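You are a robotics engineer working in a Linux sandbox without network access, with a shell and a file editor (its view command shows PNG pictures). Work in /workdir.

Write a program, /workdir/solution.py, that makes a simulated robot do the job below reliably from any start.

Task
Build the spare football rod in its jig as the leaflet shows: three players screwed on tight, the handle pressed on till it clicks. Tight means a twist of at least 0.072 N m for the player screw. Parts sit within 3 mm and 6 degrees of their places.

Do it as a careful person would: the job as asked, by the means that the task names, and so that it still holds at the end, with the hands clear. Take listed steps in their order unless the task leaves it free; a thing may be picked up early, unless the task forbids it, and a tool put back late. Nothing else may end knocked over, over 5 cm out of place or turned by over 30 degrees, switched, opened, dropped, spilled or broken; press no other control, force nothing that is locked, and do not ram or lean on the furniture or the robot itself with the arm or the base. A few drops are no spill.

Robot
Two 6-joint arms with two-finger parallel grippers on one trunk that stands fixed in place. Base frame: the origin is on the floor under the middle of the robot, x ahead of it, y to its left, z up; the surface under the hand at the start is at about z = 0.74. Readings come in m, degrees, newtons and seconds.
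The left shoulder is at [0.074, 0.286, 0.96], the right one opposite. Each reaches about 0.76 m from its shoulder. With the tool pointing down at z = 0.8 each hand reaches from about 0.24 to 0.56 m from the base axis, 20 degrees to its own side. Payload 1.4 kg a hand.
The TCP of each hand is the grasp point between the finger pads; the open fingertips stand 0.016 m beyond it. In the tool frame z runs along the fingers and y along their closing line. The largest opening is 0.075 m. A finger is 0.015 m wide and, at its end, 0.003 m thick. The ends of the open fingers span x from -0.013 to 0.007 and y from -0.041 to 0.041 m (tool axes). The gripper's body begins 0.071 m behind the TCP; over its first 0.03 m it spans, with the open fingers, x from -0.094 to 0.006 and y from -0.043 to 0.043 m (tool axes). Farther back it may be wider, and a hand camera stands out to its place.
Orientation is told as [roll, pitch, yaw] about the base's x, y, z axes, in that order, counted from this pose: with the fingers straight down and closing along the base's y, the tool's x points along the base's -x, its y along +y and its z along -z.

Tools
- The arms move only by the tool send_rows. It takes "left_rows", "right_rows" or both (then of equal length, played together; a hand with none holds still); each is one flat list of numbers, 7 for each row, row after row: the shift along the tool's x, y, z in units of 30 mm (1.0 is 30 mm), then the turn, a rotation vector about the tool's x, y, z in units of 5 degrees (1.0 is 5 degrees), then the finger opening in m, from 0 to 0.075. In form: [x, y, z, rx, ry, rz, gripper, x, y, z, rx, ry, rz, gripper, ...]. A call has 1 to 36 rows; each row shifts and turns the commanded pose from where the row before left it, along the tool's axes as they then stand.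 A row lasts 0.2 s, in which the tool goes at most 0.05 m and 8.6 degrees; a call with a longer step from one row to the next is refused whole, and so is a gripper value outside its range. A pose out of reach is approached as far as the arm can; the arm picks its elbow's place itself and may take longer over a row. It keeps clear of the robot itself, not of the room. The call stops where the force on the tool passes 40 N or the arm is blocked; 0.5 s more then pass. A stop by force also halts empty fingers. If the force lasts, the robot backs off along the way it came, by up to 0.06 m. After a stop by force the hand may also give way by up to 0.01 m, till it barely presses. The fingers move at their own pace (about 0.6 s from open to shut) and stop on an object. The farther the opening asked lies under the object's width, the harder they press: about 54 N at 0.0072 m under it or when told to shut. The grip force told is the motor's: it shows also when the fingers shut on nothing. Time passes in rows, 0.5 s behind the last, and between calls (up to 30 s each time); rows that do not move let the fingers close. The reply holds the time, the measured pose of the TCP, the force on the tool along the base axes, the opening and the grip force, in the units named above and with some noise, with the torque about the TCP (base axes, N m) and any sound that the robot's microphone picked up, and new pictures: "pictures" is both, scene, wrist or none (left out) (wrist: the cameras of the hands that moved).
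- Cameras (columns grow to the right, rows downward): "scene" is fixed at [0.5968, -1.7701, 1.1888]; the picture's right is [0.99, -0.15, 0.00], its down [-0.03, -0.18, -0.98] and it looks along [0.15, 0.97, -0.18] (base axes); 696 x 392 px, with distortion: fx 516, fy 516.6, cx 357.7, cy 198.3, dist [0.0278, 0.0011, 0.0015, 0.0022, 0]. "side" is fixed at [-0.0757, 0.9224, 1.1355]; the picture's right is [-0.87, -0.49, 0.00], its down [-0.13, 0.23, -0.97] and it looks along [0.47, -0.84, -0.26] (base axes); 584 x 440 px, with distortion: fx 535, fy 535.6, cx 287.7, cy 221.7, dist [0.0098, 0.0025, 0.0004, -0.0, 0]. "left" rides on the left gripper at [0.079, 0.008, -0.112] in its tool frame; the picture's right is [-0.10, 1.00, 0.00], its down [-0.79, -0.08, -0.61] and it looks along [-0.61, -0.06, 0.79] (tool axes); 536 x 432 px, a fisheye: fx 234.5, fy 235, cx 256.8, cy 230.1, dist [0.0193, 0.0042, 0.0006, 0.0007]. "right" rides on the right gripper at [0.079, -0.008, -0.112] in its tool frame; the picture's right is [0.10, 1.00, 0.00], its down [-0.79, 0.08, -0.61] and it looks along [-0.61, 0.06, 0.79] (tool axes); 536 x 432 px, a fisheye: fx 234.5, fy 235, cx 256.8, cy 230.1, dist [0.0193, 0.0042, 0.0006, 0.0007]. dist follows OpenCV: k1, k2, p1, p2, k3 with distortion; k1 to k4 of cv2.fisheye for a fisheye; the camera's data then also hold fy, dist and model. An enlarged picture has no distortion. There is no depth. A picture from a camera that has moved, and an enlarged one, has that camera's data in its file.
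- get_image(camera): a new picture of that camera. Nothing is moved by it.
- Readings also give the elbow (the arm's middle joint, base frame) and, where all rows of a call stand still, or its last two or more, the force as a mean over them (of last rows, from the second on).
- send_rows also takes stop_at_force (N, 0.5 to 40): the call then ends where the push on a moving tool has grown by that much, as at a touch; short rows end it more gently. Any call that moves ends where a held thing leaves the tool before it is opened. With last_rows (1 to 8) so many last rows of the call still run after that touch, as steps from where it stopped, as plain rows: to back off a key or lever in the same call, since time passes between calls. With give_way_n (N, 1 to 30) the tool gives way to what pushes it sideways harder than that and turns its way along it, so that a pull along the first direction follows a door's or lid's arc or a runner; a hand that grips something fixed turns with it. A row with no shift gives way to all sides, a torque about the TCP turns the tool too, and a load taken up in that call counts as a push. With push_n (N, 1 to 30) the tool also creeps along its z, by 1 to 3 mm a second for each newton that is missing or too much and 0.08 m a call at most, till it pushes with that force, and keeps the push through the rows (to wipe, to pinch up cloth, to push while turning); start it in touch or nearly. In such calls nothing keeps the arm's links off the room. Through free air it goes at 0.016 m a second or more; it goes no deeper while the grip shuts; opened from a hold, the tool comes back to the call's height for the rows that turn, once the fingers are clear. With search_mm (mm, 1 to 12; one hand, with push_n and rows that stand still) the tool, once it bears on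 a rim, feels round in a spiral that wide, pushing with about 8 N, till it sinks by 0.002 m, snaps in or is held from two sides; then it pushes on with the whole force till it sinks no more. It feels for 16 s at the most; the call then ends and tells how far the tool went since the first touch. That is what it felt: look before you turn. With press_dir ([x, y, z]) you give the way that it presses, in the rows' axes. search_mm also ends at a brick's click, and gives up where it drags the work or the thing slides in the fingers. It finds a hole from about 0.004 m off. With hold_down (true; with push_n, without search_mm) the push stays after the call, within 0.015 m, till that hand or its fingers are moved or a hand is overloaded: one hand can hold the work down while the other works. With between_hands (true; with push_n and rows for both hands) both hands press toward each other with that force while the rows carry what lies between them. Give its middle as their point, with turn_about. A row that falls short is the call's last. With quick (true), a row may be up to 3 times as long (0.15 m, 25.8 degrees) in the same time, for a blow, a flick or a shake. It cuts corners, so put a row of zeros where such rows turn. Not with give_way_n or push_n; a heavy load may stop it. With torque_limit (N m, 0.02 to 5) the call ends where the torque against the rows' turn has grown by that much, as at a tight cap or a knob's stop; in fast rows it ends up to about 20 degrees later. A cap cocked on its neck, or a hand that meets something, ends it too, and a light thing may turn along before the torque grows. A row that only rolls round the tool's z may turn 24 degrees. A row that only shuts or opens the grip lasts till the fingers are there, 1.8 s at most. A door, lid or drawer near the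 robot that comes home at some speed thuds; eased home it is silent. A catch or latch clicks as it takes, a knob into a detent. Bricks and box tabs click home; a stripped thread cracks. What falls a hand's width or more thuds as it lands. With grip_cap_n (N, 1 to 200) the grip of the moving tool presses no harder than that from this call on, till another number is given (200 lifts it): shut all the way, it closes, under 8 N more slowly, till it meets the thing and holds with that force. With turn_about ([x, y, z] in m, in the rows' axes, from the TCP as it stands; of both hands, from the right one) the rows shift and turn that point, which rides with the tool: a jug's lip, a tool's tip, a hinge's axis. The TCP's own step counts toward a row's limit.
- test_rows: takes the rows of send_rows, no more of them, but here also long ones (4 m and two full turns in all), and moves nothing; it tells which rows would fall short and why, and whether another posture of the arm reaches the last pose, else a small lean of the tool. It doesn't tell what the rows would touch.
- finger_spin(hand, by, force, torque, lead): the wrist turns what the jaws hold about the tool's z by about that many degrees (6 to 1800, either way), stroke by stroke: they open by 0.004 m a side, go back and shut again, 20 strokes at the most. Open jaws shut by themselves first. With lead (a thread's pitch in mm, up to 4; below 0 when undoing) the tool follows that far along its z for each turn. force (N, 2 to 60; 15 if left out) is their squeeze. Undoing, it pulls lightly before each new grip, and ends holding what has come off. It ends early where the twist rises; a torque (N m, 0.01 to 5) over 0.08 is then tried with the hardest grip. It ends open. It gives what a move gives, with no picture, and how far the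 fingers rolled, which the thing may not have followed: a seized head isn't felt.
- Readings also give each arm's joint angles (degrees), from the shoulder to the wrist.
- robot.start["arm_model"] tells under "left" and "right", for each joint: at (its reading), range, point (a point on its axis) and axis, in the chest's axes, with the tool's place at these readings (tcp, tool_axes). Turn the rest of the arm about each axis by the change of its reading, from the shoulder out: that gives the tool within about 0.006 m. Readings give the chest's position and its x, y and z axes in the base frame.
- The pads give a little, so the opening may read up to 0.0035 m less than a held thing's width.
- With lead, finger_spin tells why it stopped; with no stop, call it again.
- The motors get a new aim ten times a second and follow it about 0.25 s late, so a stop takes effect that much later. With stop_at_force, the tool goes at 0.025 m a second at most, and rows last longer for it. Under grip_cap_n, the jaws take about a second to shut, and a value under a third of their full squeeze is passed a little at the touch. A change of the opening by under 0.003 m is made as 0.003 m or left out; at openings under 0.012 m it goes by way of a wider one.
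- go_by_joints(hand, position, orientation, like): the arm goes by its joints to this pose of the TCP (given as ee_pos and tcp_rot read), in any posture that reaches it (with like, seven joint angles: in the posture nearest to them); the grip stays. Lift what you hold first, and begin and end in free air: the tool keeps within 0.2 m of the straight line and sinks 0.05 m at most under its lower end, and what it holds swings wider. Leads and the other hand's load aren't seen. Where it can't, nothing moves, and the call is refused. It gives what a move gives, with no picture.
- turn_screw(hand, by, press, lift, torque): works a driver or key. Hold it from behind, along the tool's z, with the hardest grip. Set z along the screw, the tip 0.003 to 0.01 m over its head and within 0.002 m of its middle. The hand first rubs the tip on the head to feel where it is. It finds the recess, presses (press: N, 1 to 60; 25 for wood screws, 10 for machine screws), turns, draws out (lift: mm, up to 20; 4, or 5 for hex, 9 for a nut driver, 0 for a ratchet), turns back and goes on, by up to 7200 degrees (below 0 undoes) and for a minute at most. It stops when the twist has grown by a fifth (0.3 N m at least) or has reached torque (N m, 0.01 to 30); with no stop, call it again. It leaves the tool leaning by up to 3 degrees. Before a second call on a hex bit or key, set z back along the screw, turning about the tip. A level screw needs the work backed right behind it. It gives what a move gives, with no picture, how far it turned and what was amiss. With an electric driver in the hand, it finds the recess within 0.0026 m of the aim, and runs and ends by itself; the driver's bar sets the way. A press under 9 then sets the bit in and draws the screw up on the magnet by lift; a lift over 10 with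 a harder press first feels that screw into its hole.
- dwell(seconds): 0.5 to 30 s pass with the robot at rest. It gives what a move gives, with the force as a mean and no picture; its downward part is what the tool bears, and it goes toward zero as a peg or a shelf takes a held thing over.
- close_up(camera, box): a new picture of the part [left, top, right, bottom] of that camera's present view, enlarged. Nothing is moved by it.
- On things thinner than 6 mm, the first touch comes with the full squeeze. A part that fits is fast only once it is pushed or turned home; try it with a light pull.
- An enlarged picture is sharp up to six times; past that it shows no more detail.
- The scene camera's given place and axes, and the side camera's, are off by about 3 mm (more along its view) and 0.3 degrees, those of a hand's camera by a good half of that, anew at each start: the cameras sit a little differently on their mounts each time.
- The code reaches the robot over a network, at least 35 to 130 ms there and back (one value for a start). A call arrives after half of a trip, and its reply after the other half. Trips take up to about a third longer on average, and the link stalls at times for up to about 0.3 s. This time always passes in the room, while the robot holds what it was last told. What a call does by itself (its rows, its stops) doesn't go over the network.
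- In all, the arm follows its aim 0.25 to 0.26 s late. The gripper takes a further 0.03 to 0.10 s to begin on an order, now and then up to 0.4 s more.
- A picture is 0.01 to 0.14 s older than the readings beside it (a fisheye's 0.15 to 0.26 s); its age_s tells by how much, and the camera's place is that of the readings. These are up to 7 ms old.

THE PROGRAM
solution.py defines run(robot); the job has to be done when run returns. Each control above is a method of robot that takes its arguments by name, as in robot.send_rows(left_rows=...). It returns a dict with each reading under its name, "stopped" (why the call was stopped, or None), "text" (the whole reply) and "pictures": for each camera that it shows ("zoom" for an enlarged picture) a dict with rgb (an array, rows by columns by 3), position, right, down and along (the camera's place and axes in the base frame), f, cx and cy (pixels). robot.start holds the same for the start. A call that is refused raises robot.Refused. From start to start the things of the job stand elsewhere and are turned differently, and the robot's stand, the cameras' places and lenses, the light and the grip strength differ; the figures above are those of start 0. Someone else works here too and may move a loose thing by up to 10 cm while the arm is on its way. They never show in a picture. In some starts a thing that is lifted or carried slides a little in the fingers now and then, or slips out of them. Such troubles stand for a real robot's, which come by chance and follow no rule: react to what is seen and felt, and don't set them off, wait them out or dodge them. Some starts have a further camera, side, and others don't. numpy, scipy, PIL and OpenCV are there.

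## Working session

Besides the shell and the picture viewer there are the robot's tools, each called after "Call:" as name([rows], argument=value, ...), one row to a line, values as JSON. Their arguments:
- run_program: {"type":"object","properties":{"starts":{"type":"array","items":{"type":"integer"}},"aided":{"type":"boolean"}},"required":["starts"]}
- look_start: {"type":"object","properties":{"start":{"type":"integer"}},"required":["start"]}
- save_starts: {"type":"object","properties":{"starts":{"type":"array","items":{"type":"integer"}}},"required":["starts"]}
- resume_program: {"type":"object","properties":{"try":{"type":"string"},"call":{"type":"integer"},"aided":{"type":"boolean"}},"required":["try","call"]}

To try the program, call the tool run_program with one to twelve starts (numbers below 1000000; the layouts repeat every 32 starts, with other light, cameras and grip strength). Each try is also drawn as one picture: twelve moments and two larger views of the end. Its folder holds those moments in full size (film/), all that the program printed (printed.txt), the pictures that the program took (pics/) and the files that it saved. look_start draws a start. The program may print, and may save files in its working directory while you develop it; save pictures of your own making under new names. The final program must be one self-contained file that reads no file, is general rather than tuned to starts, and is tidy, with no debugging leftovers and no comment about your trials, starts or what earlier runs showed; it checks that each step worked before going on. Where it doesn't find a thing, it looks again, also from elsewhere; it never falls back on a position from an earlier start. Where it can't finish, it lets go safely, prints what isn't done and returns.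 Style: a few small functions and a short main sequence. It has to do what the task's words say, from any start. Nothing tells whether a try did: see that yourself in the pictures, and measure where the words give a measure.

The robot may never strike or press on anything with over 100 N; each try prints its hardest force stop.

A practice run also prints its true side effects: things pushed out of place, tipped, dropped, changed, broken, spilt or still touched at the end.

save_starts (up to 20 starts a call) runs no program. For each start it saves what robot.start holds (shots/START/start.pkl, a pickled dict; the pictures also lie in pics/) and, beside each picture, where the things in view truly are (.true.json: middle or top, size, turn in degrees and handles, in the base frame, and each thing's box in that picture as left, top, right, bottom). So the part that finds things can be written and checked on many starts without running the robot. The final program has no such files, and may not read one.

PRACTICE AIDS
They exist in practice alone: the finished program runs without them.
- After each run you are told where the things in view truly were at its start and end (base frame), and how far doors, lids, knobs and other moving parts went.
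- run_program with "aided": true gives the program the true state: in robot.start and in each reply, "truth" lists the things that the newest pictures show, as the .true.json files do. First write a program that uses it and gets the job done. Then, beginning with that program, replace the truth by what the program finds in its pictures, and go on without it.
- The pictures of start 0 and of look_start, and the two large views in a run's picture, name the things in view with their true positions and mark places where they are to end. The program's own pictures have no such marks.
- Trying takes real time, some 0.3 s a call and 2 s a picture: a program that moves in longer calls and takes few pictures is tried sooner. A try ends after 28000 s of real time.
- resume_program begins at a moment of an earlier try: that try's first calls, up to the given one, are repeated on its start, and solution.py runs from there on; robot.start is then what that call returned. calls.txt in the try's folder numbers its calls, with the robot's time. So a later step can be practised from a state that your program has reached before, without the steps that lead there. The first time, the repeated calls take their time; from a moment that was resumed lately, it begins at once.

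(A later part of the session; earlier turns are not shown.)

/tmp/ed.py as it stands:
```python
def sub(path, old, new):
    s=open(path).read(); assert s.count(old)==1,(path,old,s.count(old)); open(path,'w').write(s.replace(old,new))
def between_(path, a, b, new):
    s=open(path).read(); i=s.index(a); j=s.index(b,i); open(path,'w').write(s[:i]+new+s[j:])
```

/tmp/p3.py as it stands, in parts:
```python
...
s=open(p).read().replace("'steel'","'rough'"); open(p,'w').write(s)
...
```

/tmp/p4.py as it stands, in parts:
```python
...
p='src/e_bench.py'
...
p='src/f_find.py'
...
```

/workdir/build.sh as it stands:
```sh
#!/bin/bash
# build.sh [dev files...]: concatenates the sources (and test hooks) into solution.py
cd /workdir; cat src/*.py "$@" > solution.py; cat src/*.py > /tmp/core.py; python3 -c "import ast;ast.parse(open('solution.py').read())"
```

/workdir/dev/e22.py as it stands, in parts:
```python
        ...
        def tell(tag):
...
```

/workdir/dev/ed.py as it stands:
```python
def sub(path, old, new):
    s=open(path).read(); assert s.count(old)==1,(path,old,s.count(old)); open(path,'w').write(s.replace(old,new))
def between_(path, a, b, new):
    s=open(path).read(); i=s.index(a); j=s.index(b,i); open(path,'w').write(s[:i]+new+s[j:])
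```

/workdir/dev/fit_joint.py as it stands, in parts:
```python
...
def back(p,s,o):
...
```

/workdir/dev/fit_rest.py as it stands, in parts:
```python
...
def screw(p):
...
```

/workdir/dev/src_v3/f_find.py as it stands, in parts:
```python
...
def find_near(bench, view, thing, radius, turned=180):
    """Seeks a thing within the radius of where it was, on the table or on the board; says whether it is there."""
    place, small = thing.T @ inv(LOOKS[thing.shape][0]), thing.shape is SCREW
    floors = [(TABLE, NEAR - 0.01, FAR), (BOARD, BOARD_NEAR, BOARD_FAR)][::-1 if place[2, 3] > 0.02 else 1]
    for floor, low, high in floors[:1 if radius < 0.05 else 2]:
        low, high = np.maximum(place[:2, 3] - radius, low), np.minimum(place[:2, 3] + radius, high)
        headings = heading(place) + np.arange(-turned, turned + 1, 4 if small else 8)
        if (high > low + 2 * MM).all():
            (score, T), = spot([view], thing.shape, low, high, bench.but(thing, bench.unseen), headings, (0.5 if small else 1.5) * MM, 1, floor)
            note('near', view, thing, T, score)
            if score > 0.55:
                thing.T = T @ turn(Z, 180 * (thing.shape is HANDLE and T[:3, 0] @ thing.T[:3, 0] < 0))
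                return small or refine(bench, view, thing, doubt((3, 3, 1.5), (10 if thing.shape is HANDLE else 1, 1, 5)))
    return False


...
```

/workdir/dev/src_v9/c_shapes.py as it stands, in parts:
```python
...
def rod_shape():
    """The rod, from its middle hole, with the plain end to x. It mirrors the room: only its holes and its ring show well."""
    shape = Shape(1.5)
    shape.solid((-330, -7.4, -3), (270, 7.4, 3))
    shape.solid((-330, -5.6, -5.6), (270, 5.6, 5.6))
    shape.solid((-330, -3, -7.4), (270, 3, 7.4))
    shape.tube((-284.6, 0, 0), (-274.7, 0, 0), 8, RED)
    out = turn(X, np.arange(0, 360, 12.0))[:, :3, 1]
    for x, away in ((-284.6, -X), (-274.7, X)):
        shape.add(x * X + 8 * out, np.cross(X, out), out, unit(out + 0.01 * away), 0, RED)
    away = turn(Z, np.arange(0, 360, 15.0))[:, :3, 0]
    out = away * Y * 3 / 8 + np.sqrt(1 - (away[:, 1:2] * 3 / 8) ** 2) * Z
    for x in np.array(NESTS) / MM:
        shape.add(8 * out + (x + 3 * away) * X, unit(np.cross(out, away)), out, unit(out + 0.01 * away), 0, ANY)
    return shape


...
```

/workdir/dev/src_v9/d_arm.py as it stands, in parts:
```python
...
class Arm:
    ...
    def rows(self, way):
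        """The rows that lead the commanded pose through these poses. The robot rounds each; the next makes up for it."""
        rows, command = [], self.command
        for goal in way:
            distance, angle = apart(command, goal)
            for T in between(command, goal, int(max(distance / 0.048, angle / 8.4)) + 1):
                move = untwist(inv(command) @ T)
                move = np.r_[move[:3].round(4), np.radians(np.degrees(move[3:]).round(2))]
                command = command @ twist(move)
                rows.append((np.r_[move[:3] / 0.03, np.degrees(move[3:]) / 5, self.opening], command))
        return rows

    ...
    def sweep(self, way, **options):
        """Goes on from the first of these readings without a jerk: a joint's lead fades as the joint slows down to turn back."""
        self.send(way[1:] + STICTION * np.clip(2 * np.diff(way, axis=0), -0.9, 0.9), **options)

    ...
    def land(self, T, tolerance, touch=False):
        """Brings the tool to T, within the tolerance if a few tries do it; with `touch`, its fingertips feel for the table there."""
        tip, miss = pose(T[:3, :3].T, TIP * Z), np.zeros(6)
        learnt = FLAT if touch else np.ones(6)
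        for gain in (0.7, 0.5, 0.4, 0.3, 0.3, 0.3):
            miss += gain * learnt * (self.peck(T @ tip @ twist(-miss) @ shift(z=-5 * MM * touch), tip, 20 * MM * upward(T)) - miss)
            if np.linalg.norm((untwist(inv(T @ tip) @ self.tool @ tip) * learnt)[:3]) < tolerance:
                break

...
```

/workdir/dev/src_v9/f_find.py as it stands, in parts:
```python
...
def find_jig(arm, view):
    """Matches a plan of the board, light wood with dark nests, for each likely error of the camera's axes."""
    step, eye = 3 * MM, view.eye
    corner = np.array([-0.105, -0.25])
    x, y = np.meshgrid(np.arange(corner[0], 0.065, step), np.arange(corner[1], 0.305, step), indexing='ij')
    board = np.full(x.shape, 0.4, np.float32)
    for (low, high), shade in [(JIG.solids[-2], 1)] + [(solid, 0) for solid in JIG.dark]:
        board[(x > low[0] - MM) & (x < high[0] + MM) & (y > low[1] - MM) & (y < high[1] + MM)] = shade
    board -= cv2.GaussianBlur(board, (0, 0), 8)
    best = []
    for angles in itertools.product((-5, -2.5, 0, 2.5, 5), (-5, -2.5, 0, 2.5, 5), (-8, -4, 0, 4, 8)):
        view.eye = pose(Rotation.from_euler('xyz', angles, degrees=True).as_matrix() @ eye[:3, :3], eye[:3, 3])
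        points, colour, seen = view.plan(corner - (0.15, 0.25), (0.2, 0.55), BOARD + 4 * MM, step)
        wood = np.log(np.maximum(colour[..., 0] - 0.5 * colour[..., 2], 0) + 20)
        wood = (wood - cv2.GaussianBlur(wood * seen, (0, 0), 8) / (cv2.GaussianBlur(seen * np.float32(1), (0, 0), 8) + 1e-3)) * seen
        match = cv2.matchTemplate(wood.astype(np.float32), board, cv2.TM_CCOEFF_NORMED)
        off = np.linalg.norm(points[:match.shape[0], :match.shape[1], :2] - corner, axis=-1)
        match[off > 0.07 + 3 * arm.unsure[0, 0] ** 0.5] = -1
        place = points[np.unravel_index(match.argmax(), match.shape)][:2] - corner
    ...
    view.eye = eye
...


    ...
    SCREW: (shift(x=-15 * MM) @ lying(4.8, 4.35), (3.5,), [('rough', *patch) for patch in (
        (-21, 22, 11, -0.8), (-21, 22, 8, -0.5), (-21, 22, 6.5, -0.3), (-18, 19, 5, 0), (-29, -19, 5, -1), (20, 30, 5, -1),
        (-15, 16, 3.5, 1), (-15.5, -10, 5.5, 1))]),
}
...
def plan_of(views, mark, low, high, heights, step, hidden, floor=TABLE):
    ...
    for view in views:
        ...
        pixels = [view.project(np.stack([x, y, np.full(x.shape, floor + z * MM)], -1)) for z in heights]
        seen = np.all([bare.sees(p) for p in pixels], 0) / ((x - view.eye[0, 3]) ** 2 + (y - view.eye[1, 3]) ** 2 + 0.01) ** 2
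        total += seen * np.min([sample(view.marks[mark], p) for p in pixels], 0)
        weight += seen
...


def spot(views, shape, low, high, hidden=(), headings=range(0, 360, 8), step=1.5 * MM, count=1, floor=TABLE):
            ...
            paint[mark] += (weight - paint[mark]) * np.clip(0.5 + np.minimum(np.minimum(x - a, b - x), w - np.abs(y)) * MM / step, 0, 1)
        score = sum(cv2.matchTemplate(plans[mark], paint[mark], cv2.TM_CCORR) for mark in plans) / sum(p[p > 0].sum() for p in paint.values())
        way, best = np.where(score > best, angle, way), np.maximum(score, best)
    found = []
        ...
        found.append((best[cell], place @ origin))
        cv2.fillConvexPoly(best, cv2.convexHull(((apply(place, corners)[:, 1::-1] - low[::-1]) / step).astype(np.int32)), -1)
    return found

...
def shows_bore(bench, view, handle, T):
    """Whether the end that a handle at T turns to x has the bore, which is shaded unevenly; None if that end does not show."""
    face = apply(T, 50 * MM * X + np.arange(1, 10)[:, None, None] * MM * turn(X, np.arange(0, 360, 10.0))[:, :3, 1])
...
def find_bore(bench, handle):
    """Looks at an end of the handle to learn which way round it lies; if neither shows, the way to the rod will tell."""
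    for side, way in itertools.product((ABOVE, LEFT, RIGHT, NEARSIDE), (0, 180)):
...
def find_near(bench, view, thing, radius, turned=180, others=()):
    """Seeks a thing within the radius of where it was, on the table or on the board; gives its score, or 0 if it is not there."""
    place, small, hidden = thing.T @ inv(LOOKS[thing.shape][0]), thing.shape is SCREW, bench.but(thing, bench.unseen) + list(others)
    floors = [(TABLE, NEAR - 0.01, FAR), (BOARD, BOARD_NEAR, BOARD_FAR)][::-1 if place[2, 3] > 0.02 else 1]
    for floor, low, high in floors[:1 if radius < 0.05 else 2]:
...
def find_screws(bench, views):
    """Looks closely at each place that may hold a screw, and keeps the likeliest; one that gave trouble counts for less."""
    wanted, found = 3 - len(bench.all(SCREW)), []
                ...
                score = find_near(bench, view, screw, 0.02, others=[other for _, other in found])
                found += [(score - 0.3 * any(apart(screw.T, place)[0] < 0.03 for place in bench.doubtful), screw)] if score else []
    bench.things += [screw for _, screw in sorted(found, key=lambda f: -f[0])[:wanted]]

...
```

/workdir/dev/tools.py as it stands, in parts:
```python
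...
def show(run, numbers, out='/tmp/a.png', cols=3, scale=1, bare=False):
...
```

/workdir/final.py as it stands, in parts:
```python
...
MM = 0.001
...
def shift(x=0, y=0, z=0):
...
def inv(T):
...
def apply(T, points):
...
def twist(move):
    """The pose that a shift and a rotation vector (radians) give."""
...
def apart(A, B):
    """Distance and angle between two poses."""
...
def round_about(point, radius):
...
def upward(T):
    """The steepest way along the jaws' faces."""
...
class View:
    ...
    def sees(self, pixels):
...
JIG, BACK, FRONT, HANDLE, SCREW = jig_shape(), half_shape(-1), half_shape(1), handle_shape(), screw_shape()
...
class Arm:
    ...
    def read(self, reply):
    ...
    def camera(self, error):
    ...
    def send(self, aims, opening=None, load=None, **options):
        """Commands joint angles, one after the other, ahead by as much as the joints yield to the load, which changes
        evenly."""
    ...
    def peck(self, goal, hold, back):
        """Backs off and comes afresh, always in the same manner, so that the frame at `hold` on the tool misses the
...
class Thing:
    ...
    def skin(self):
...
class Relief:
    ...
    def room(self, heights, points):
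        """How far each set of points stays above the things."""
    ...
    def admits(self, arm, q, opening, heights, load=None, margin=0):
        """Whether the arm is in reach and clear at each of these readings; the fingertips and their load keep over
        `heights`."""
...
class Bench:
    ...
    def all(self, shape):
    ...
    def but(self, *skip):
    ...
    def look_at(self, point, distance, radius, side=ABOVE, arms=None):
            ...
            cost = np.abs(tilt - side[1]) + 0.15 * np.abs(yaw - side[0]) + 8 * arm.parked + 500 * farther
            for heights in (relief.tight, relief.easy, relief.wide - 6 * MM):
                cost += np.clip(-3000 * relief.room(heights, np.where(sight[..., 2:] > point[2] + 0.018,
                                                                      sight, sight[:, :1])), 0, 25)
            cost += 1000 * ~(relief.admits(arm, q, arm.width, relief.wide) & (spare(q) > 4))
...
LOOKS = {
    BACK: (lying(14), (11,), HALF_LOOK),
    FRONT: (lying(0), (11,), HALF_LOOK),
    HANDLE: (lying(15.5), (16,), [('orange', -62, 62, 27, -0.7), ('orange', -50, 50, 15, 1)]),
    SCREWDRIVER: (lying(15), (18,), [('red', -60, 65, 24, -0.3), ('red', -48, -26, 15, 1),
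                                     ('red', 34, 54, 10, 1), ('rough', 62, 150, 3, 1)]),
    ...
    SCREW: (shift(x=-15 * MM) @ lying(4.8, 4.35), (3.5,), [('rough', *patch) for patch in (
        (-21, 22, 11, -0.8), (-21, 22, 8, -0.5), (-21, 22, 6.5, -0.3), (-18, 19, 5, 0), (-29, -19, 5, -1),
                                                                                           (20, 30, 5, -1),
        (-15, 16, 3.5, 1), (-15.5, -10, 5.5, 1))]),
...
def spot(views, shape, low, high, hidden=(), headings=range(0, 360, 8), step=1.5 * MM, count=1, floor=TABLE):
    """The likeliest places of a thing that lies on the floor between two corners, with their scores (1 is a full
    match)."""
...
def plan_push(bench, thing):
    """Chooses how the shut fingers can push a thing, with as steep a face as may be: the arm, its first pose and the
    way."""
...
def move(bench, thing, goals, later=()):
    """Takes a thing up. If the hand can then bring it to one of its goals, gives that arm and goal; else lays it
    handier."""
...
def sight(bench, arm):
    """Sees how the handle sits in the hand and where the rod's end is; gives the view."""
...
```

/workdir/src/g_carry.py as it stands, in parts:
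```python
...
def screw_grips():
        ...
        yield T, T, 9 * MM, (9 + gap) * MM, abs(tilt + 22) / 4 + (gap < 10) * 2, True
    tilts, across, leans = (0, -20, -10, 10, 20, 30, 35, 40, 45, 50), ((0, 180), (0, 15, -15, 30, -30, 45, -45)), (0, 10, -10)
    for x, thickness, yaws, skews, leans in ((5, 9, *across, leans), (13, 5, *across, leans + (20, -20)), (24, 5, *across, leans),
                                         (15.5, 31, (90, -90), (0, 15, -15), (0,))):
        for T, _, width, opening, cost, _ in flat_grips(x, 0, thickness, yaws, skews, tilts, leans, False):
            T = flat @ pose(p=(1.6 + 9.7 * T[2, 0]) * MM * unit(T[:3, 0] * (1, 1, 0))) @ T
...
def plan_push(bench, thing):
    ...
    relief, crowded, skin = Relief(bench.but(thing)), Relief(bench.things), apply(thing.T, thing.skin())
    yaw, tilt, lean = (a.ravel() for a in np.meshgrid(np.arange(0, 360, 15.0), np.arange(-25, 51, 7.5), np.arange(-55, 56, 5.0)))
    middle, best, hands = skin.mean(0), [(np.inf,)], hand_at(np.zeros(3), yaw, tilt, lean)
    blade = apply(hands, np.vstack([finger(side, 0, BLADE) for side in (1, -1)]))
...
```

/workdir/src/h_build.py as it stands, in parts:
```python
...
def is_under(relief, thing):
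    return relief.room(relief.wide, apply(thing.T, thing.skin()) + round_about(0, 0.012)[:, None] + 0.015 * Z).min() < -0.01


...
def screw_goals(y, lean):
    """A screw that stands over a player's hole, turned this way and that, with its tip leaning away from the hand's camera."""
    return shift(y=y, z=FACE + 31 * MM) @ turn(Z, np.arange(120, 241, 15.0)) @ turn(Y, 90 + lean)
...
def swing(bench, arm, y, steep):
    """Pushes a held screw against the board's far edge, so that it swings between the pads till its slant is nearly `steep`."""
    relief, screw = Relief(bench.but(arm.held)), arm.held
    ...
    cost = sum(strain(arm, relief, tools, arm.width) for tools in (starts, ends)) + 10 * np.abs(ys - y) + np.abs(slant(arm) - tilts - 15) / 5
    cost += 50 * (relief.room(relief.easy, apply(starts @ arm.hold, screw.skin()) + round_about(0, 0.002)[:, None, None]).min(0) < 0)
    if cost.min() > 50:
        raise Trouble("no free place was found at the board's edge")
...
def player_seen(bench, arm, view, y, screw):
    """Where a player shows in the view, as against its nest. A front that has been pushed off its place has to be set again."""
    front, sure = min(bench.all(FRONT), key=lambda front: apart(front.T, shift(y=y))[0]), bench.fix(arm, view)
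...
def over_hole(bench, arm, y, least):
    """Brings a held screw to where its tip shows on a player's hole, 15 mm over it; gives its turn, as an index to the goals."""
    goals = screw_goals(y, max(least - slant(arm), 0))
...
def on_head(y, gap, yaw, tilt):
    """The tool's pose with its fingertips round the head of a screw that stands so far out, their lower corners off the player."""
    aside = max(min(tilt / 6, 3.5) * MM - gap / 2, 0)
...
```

```bash
cd /workdir; cat > /tmp/ed5.py <<'E'
exec(open('/workdir/dev/ed.py').read())
F, G, H, D, C, B = ('src/%s.py' % n for n in ('f_find', 'g_carry', 'h_build', 'd_arm', 'c_shapes', 'e_bench'))
sub(F, """(-18, 19, 5, 0), (-29, -19, 5, -1), (20, 30, 5, -1),
        (-15, 16""", """(-18, 19, 5, 0),
        (-29, -19, 5, -1), (20, 30, 5, -1), (-15, 16""")
sub(F, """        seen = np.all([bare.sees(p) for p in pixels], 0) / ((x - view.eye[0, 3]) ** 2 + (y - view.eye[1, 3]) ** 2 + 0.01) ** 2
""", """        aside = (x - view.eye[0, 3]) ** 2 + (y - view.eye[1, 3]) ** 2
        seen = np.all([bare.sees(p) for p in pixels], 0) / (aside + 0.01) ** 2
""")
sub(F, """        score = sum(cv2.matchTemplate(plans[mark], paint[mark], cv2.TM_CCORR) for mark in plans) / sum(p[p > 0].sum() for p in paint.values())
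""", """        full = sum(p[p > 0].sum() for p in paint.values())
        score = sum(cv2.matchTemplate(plans[mark], paint[mark], cv2.TM_CCORR) for mark in plans) / full
""")
sub(F, """        cv2.fillConvexPoly(best, cv2.convexHull(((apply(place, corners)[:, 1::-1] - low[::-1]) / step).astype(np.int32)), -1)
""", """        taken = (apply(place, corners)[:, 1::-1] - low[::-1]) / step
        cv2.fillConvexPoly(best, cv2.convexHull(taken.astype(np.int32)), -1)
""")
sub(F, """        wood = (wood - cv2.GaussianBlur(wood * seen, (0, 0), 8) / (cv2.GaussianBlur(seen * np.float32(1), (0, 0), 8) + 1e-3)) * seen
""", """        weight = cv2.GaussianBlur(seen * np.float32(1), (0, 0), 8) + 1e-3
        wood = (wood - cv2.GaussianBlur(wood * seen, (0, 0), 8) / weight) * seen
""")
sub(F, """    place, small, hidden = thing.T @ inv(LOOKS[thing.shape][0]), thing.shape is SCREW, bench.but(thing, bench.unseen) + list(others)
""", """    place, small = thing.T @ inv(LOOKS[thing.shape][0]), thing.shape is SCREW
    hidden = bench.but(thing, bench.unseen) + list(others)
""")
sub(F, """                found += [(score - 0.3 * any(apart(screw.T, place)[0] < 0.03 for place in bench.doubtful), screw)] if score else []
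""", """                if score:
                    doubtful = any(apart(screw.T, place)[0] < 0.03 for place in bench.doubtful)
                    found.append((score - 0.3 * doubtful, screw))
""")
sub(G, """    tilts, across, leans = (0, -20, -10, 10, 20, 30, 35, 40, 45, 50), ((0, 180), (0, 15, -15, 30, -30, 45, -45)), (0, 10, -10)
    for x, thickness, yaws, skews, leans in ((5, 9, *across, leans), (13, 5, *across, leans + (20, -20)), (24, 5, *across, leans),
                                         (15.5, 31, (90, -90), (0, 15, -15), (0,))):
""", """    tilts, slight = (0, -20, -10, 10, 20, 30, 35, 40, 45, 50), (0, 10, -10)
    across, along = ((0, 180), (0, 15, -15, 30, -30, 45, -45)), ((90, -90), (0, 15, -15))
    for x, thickness, yaws, skews, leans in ((5, 9, *across, slight), (13, 5, *across, slight + (20, -20)),
                                             (24, 5, *across, slight), (15.5, 31, *along, (0,))):
""")
sub(G, """    yaw, tilt, lean = (a.ravel() for a in np.meshgrid(np.arange(0, 360, 15.0), np.arange(-25, 51, 7.5), np.arange(-55, 56, 5.0)))
""", """    angles = np.meshgrid(np.arange(0, 360, 15.0), np.arange(-25, 51, 7.5), np.arange(-55, 56, 5.0))
    yaw, tilt, lean = (a.ravel() for a in angles)
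""")
sub(H, """    return relief.room(relief.wide, apply(thing.T, thing.skin()) + round_about(0, 0.012)[:, None] + 0.015 * Z).min() < -0.01
""", """    near = apply(thing.T, thing.skin()) + round_about(0, 0.012)[:, None] + 0.015 * Z
    return relief.room(relief.wide, near).min() < -0.01
""")
sub(H, """    cost += 50 * (relief.room(relief.easy, apply(starts @ arm.hold, screw.skin()) + round_about(0, 0.002)[:, None, None]).min(0) < 0)
""", """    near = apply(starts @ arm.hold, screw.skin()) + round_about(0, 0.002)[:, None, None]
    cost += 50 * (relief.room(relief.easy, near).min(0) < 0)
""")
sub(B, """            for heights in (relief.tight, relief.easy, relief.wide - 6 * MM):
                cost += np.clip(-3000 * relief.room(heights, np.where(sight[..., 2:] > point[2] + 0.018, sight, sight[:, :1])), 0, 25)
""", """            sight = np.where(sight[..., 2:] > point[2] + 0.018, sight, sight[:, :1])
            for heights in (relief.tight, relief.easy, relief.wide - 6 * MM):
                cost += np.clip(-3000 * relief.room(heights, sight), 0, 25)
""")
sub(D, """            miss += gain * learnt * (self.peck(T @ tip @ twist(-miss) @ shift(z=-5 * MM * touch), tip, 20 * MM * upward(T)) - miss)
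""", """            aim = T @ tip @ twist(-miss) @ shift(z=-5 * MM * touch)
            miss += gain * learnt * (self.peck(aim, tip, 20 * MM * upward(T)) - miss)
""")
for path, old, new in (
    (C, "It mirrors the room: only its holes and its ring show well.", "It mirrors the room: only holes and ring show well."),
    (D, "The robot rounds each; the next makes up for it.", "Each makes up for the last one's rounding."),
    (D, "Commands joint angles, one after the other, ahead", "Commands joint angles in turn, ahead"),
    (D, "a joint's lead fades as the joint slows down to turn back.", "a joint's lead fades as it slows down."),
    (D, "within the tolerance if a few tries do it; with `touch`, its fingertips feel for the table there.", "within the tolerance if a few tries do it; with `touch`, it feels for the table."),
    (B, "Whether the arm is in reach and clear at each of these readings; the fingertips and their load keep over", "Whether each of these readings is in reach and clear; the fingertips and their load keep over"),
    (F, "The likeliest places of a thing that lies on the floor between two corners", "The likeliest places of a thing on the floor between two corners"),
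    (F, "None if that end does not show.", "None if it is hidden."),
    (F, "if neither shows, the way to the rod will tell.", "if neither shows, that is seen later."),
    (F, "on the table or on the board; gives its score, or 0 if it is not there.", "on the table or the board; gives its score, or 0."),
    (F, "one that gave trouble counts for less.", "a doubtful one counts for less."),
    (G, "with as steep a face as may be: the arm", "with a steep face: the arm"),
    (G, "If the hand can then bring it to one of its goals, gives", "If the hand can bring it to one of its goals, gives"),
    (H, "turned this way and that, with its tip leaning away from the hand's camera.", "turned this way and that, its tip leaning away from the camera."),
    (H, "so that it swings between the pads till its slant is nearly `steep`.", "till it has swung between the pads to nearly `steep`."),
    (H, "A front that has been pushed off its place has to be set again.", "A front that is off its place has to be set again."),
    (H, "15 mm over it; gives its turn, as an index to the goals.", "15 mm over it; gives the index of its goal."),
    (H, "The tool's pose with its fingertips round the head of a screw that stands so far out, their lower corners off the player.", "The tool's pose round the head of a screw that stands so far out, with the fingertips just off the player."),
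): sub(path, old, new)
E
python3 /tmp/ed5.py && python3 strip.py && python3 wrap.py final.py; grep -n "#" final.py | grep -v -e "-----"; grep -n -i -E "start [0-9]|trial|earlier|run [0-9]|debug|open\(|pickle|truth" final.py; ./build.sh; python3 dev/t_103.py | tail -4; python3 - <<'E'
import pickle, numpy as np
new, old = {}, {}
exec(open('/workdir/final.py').read(), new)
import glob
exec(''.join(open(p).read() for p in sorted(glob.glob('/workdir/dev/src_v8/*.py'))), old)
for n in ('BACK', 'FRONT', 'SCREW', 'HANDLE', 'ROD'):
    a, b = new['GRIPS'][new[n]], old['GRIPS'][old[n]]
    print(n, len(a.costs), len(b.costs), a.poses.shape == b.poses.shape and np.allclose(a.poses, b.poses) and np.allclose(a.costs, b.costs))
print(new['LOOKS'][new['SCREW']][2] == old['LOOKS'][old['SCREW']][2])
E
```

```text
undefined set()
2107 lines; >120: 48 >130: 20
[]
1002:# For each kind: how it lies on the table, the heights at which it is sought, and the patches
1003:# (mark, from x, to x, half width, weight) of its look from above; later patches are painted over earlier ones.
1003:# (mark, from x, to x, half width, weight) of its look from above; later patches are painted over earlier ones.
-6 0 awk 16.6 [(-70, 17), (-47, 17), (-25, 15), (-2, 12), (20, 11), (43, 13), (65, 15), (88, 15)]
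    ('left', array([-27.,  20., -90.]), array([0.036, 0.999, 0.   ]))
-6 1.2 awk 16.6 [(-70, 15), (-47, 17), (-25, 14), (-2, 12), (20, 11), (43, 13), (65, 14), (88, 13)]
    ('left', array([-27.,  20., -90.]), array([0.036, 0.999, 0.   ]))
BACK 1248 1248 True
FRONT 1353 1353 True
SCREW 2280 2280 True
HANDLE 188 188 True
ROD 851 250 False
True
```

```bash
cd /workdir; rm -rf dev/src_v9; cp -r src dev/src_v9; cp final.py solution.py; cp final.py dev/final_v9.py; md5sum solution.py
```

```text
1ceaf40b6d2c244671126c8c24c7e81c  solution.py
```

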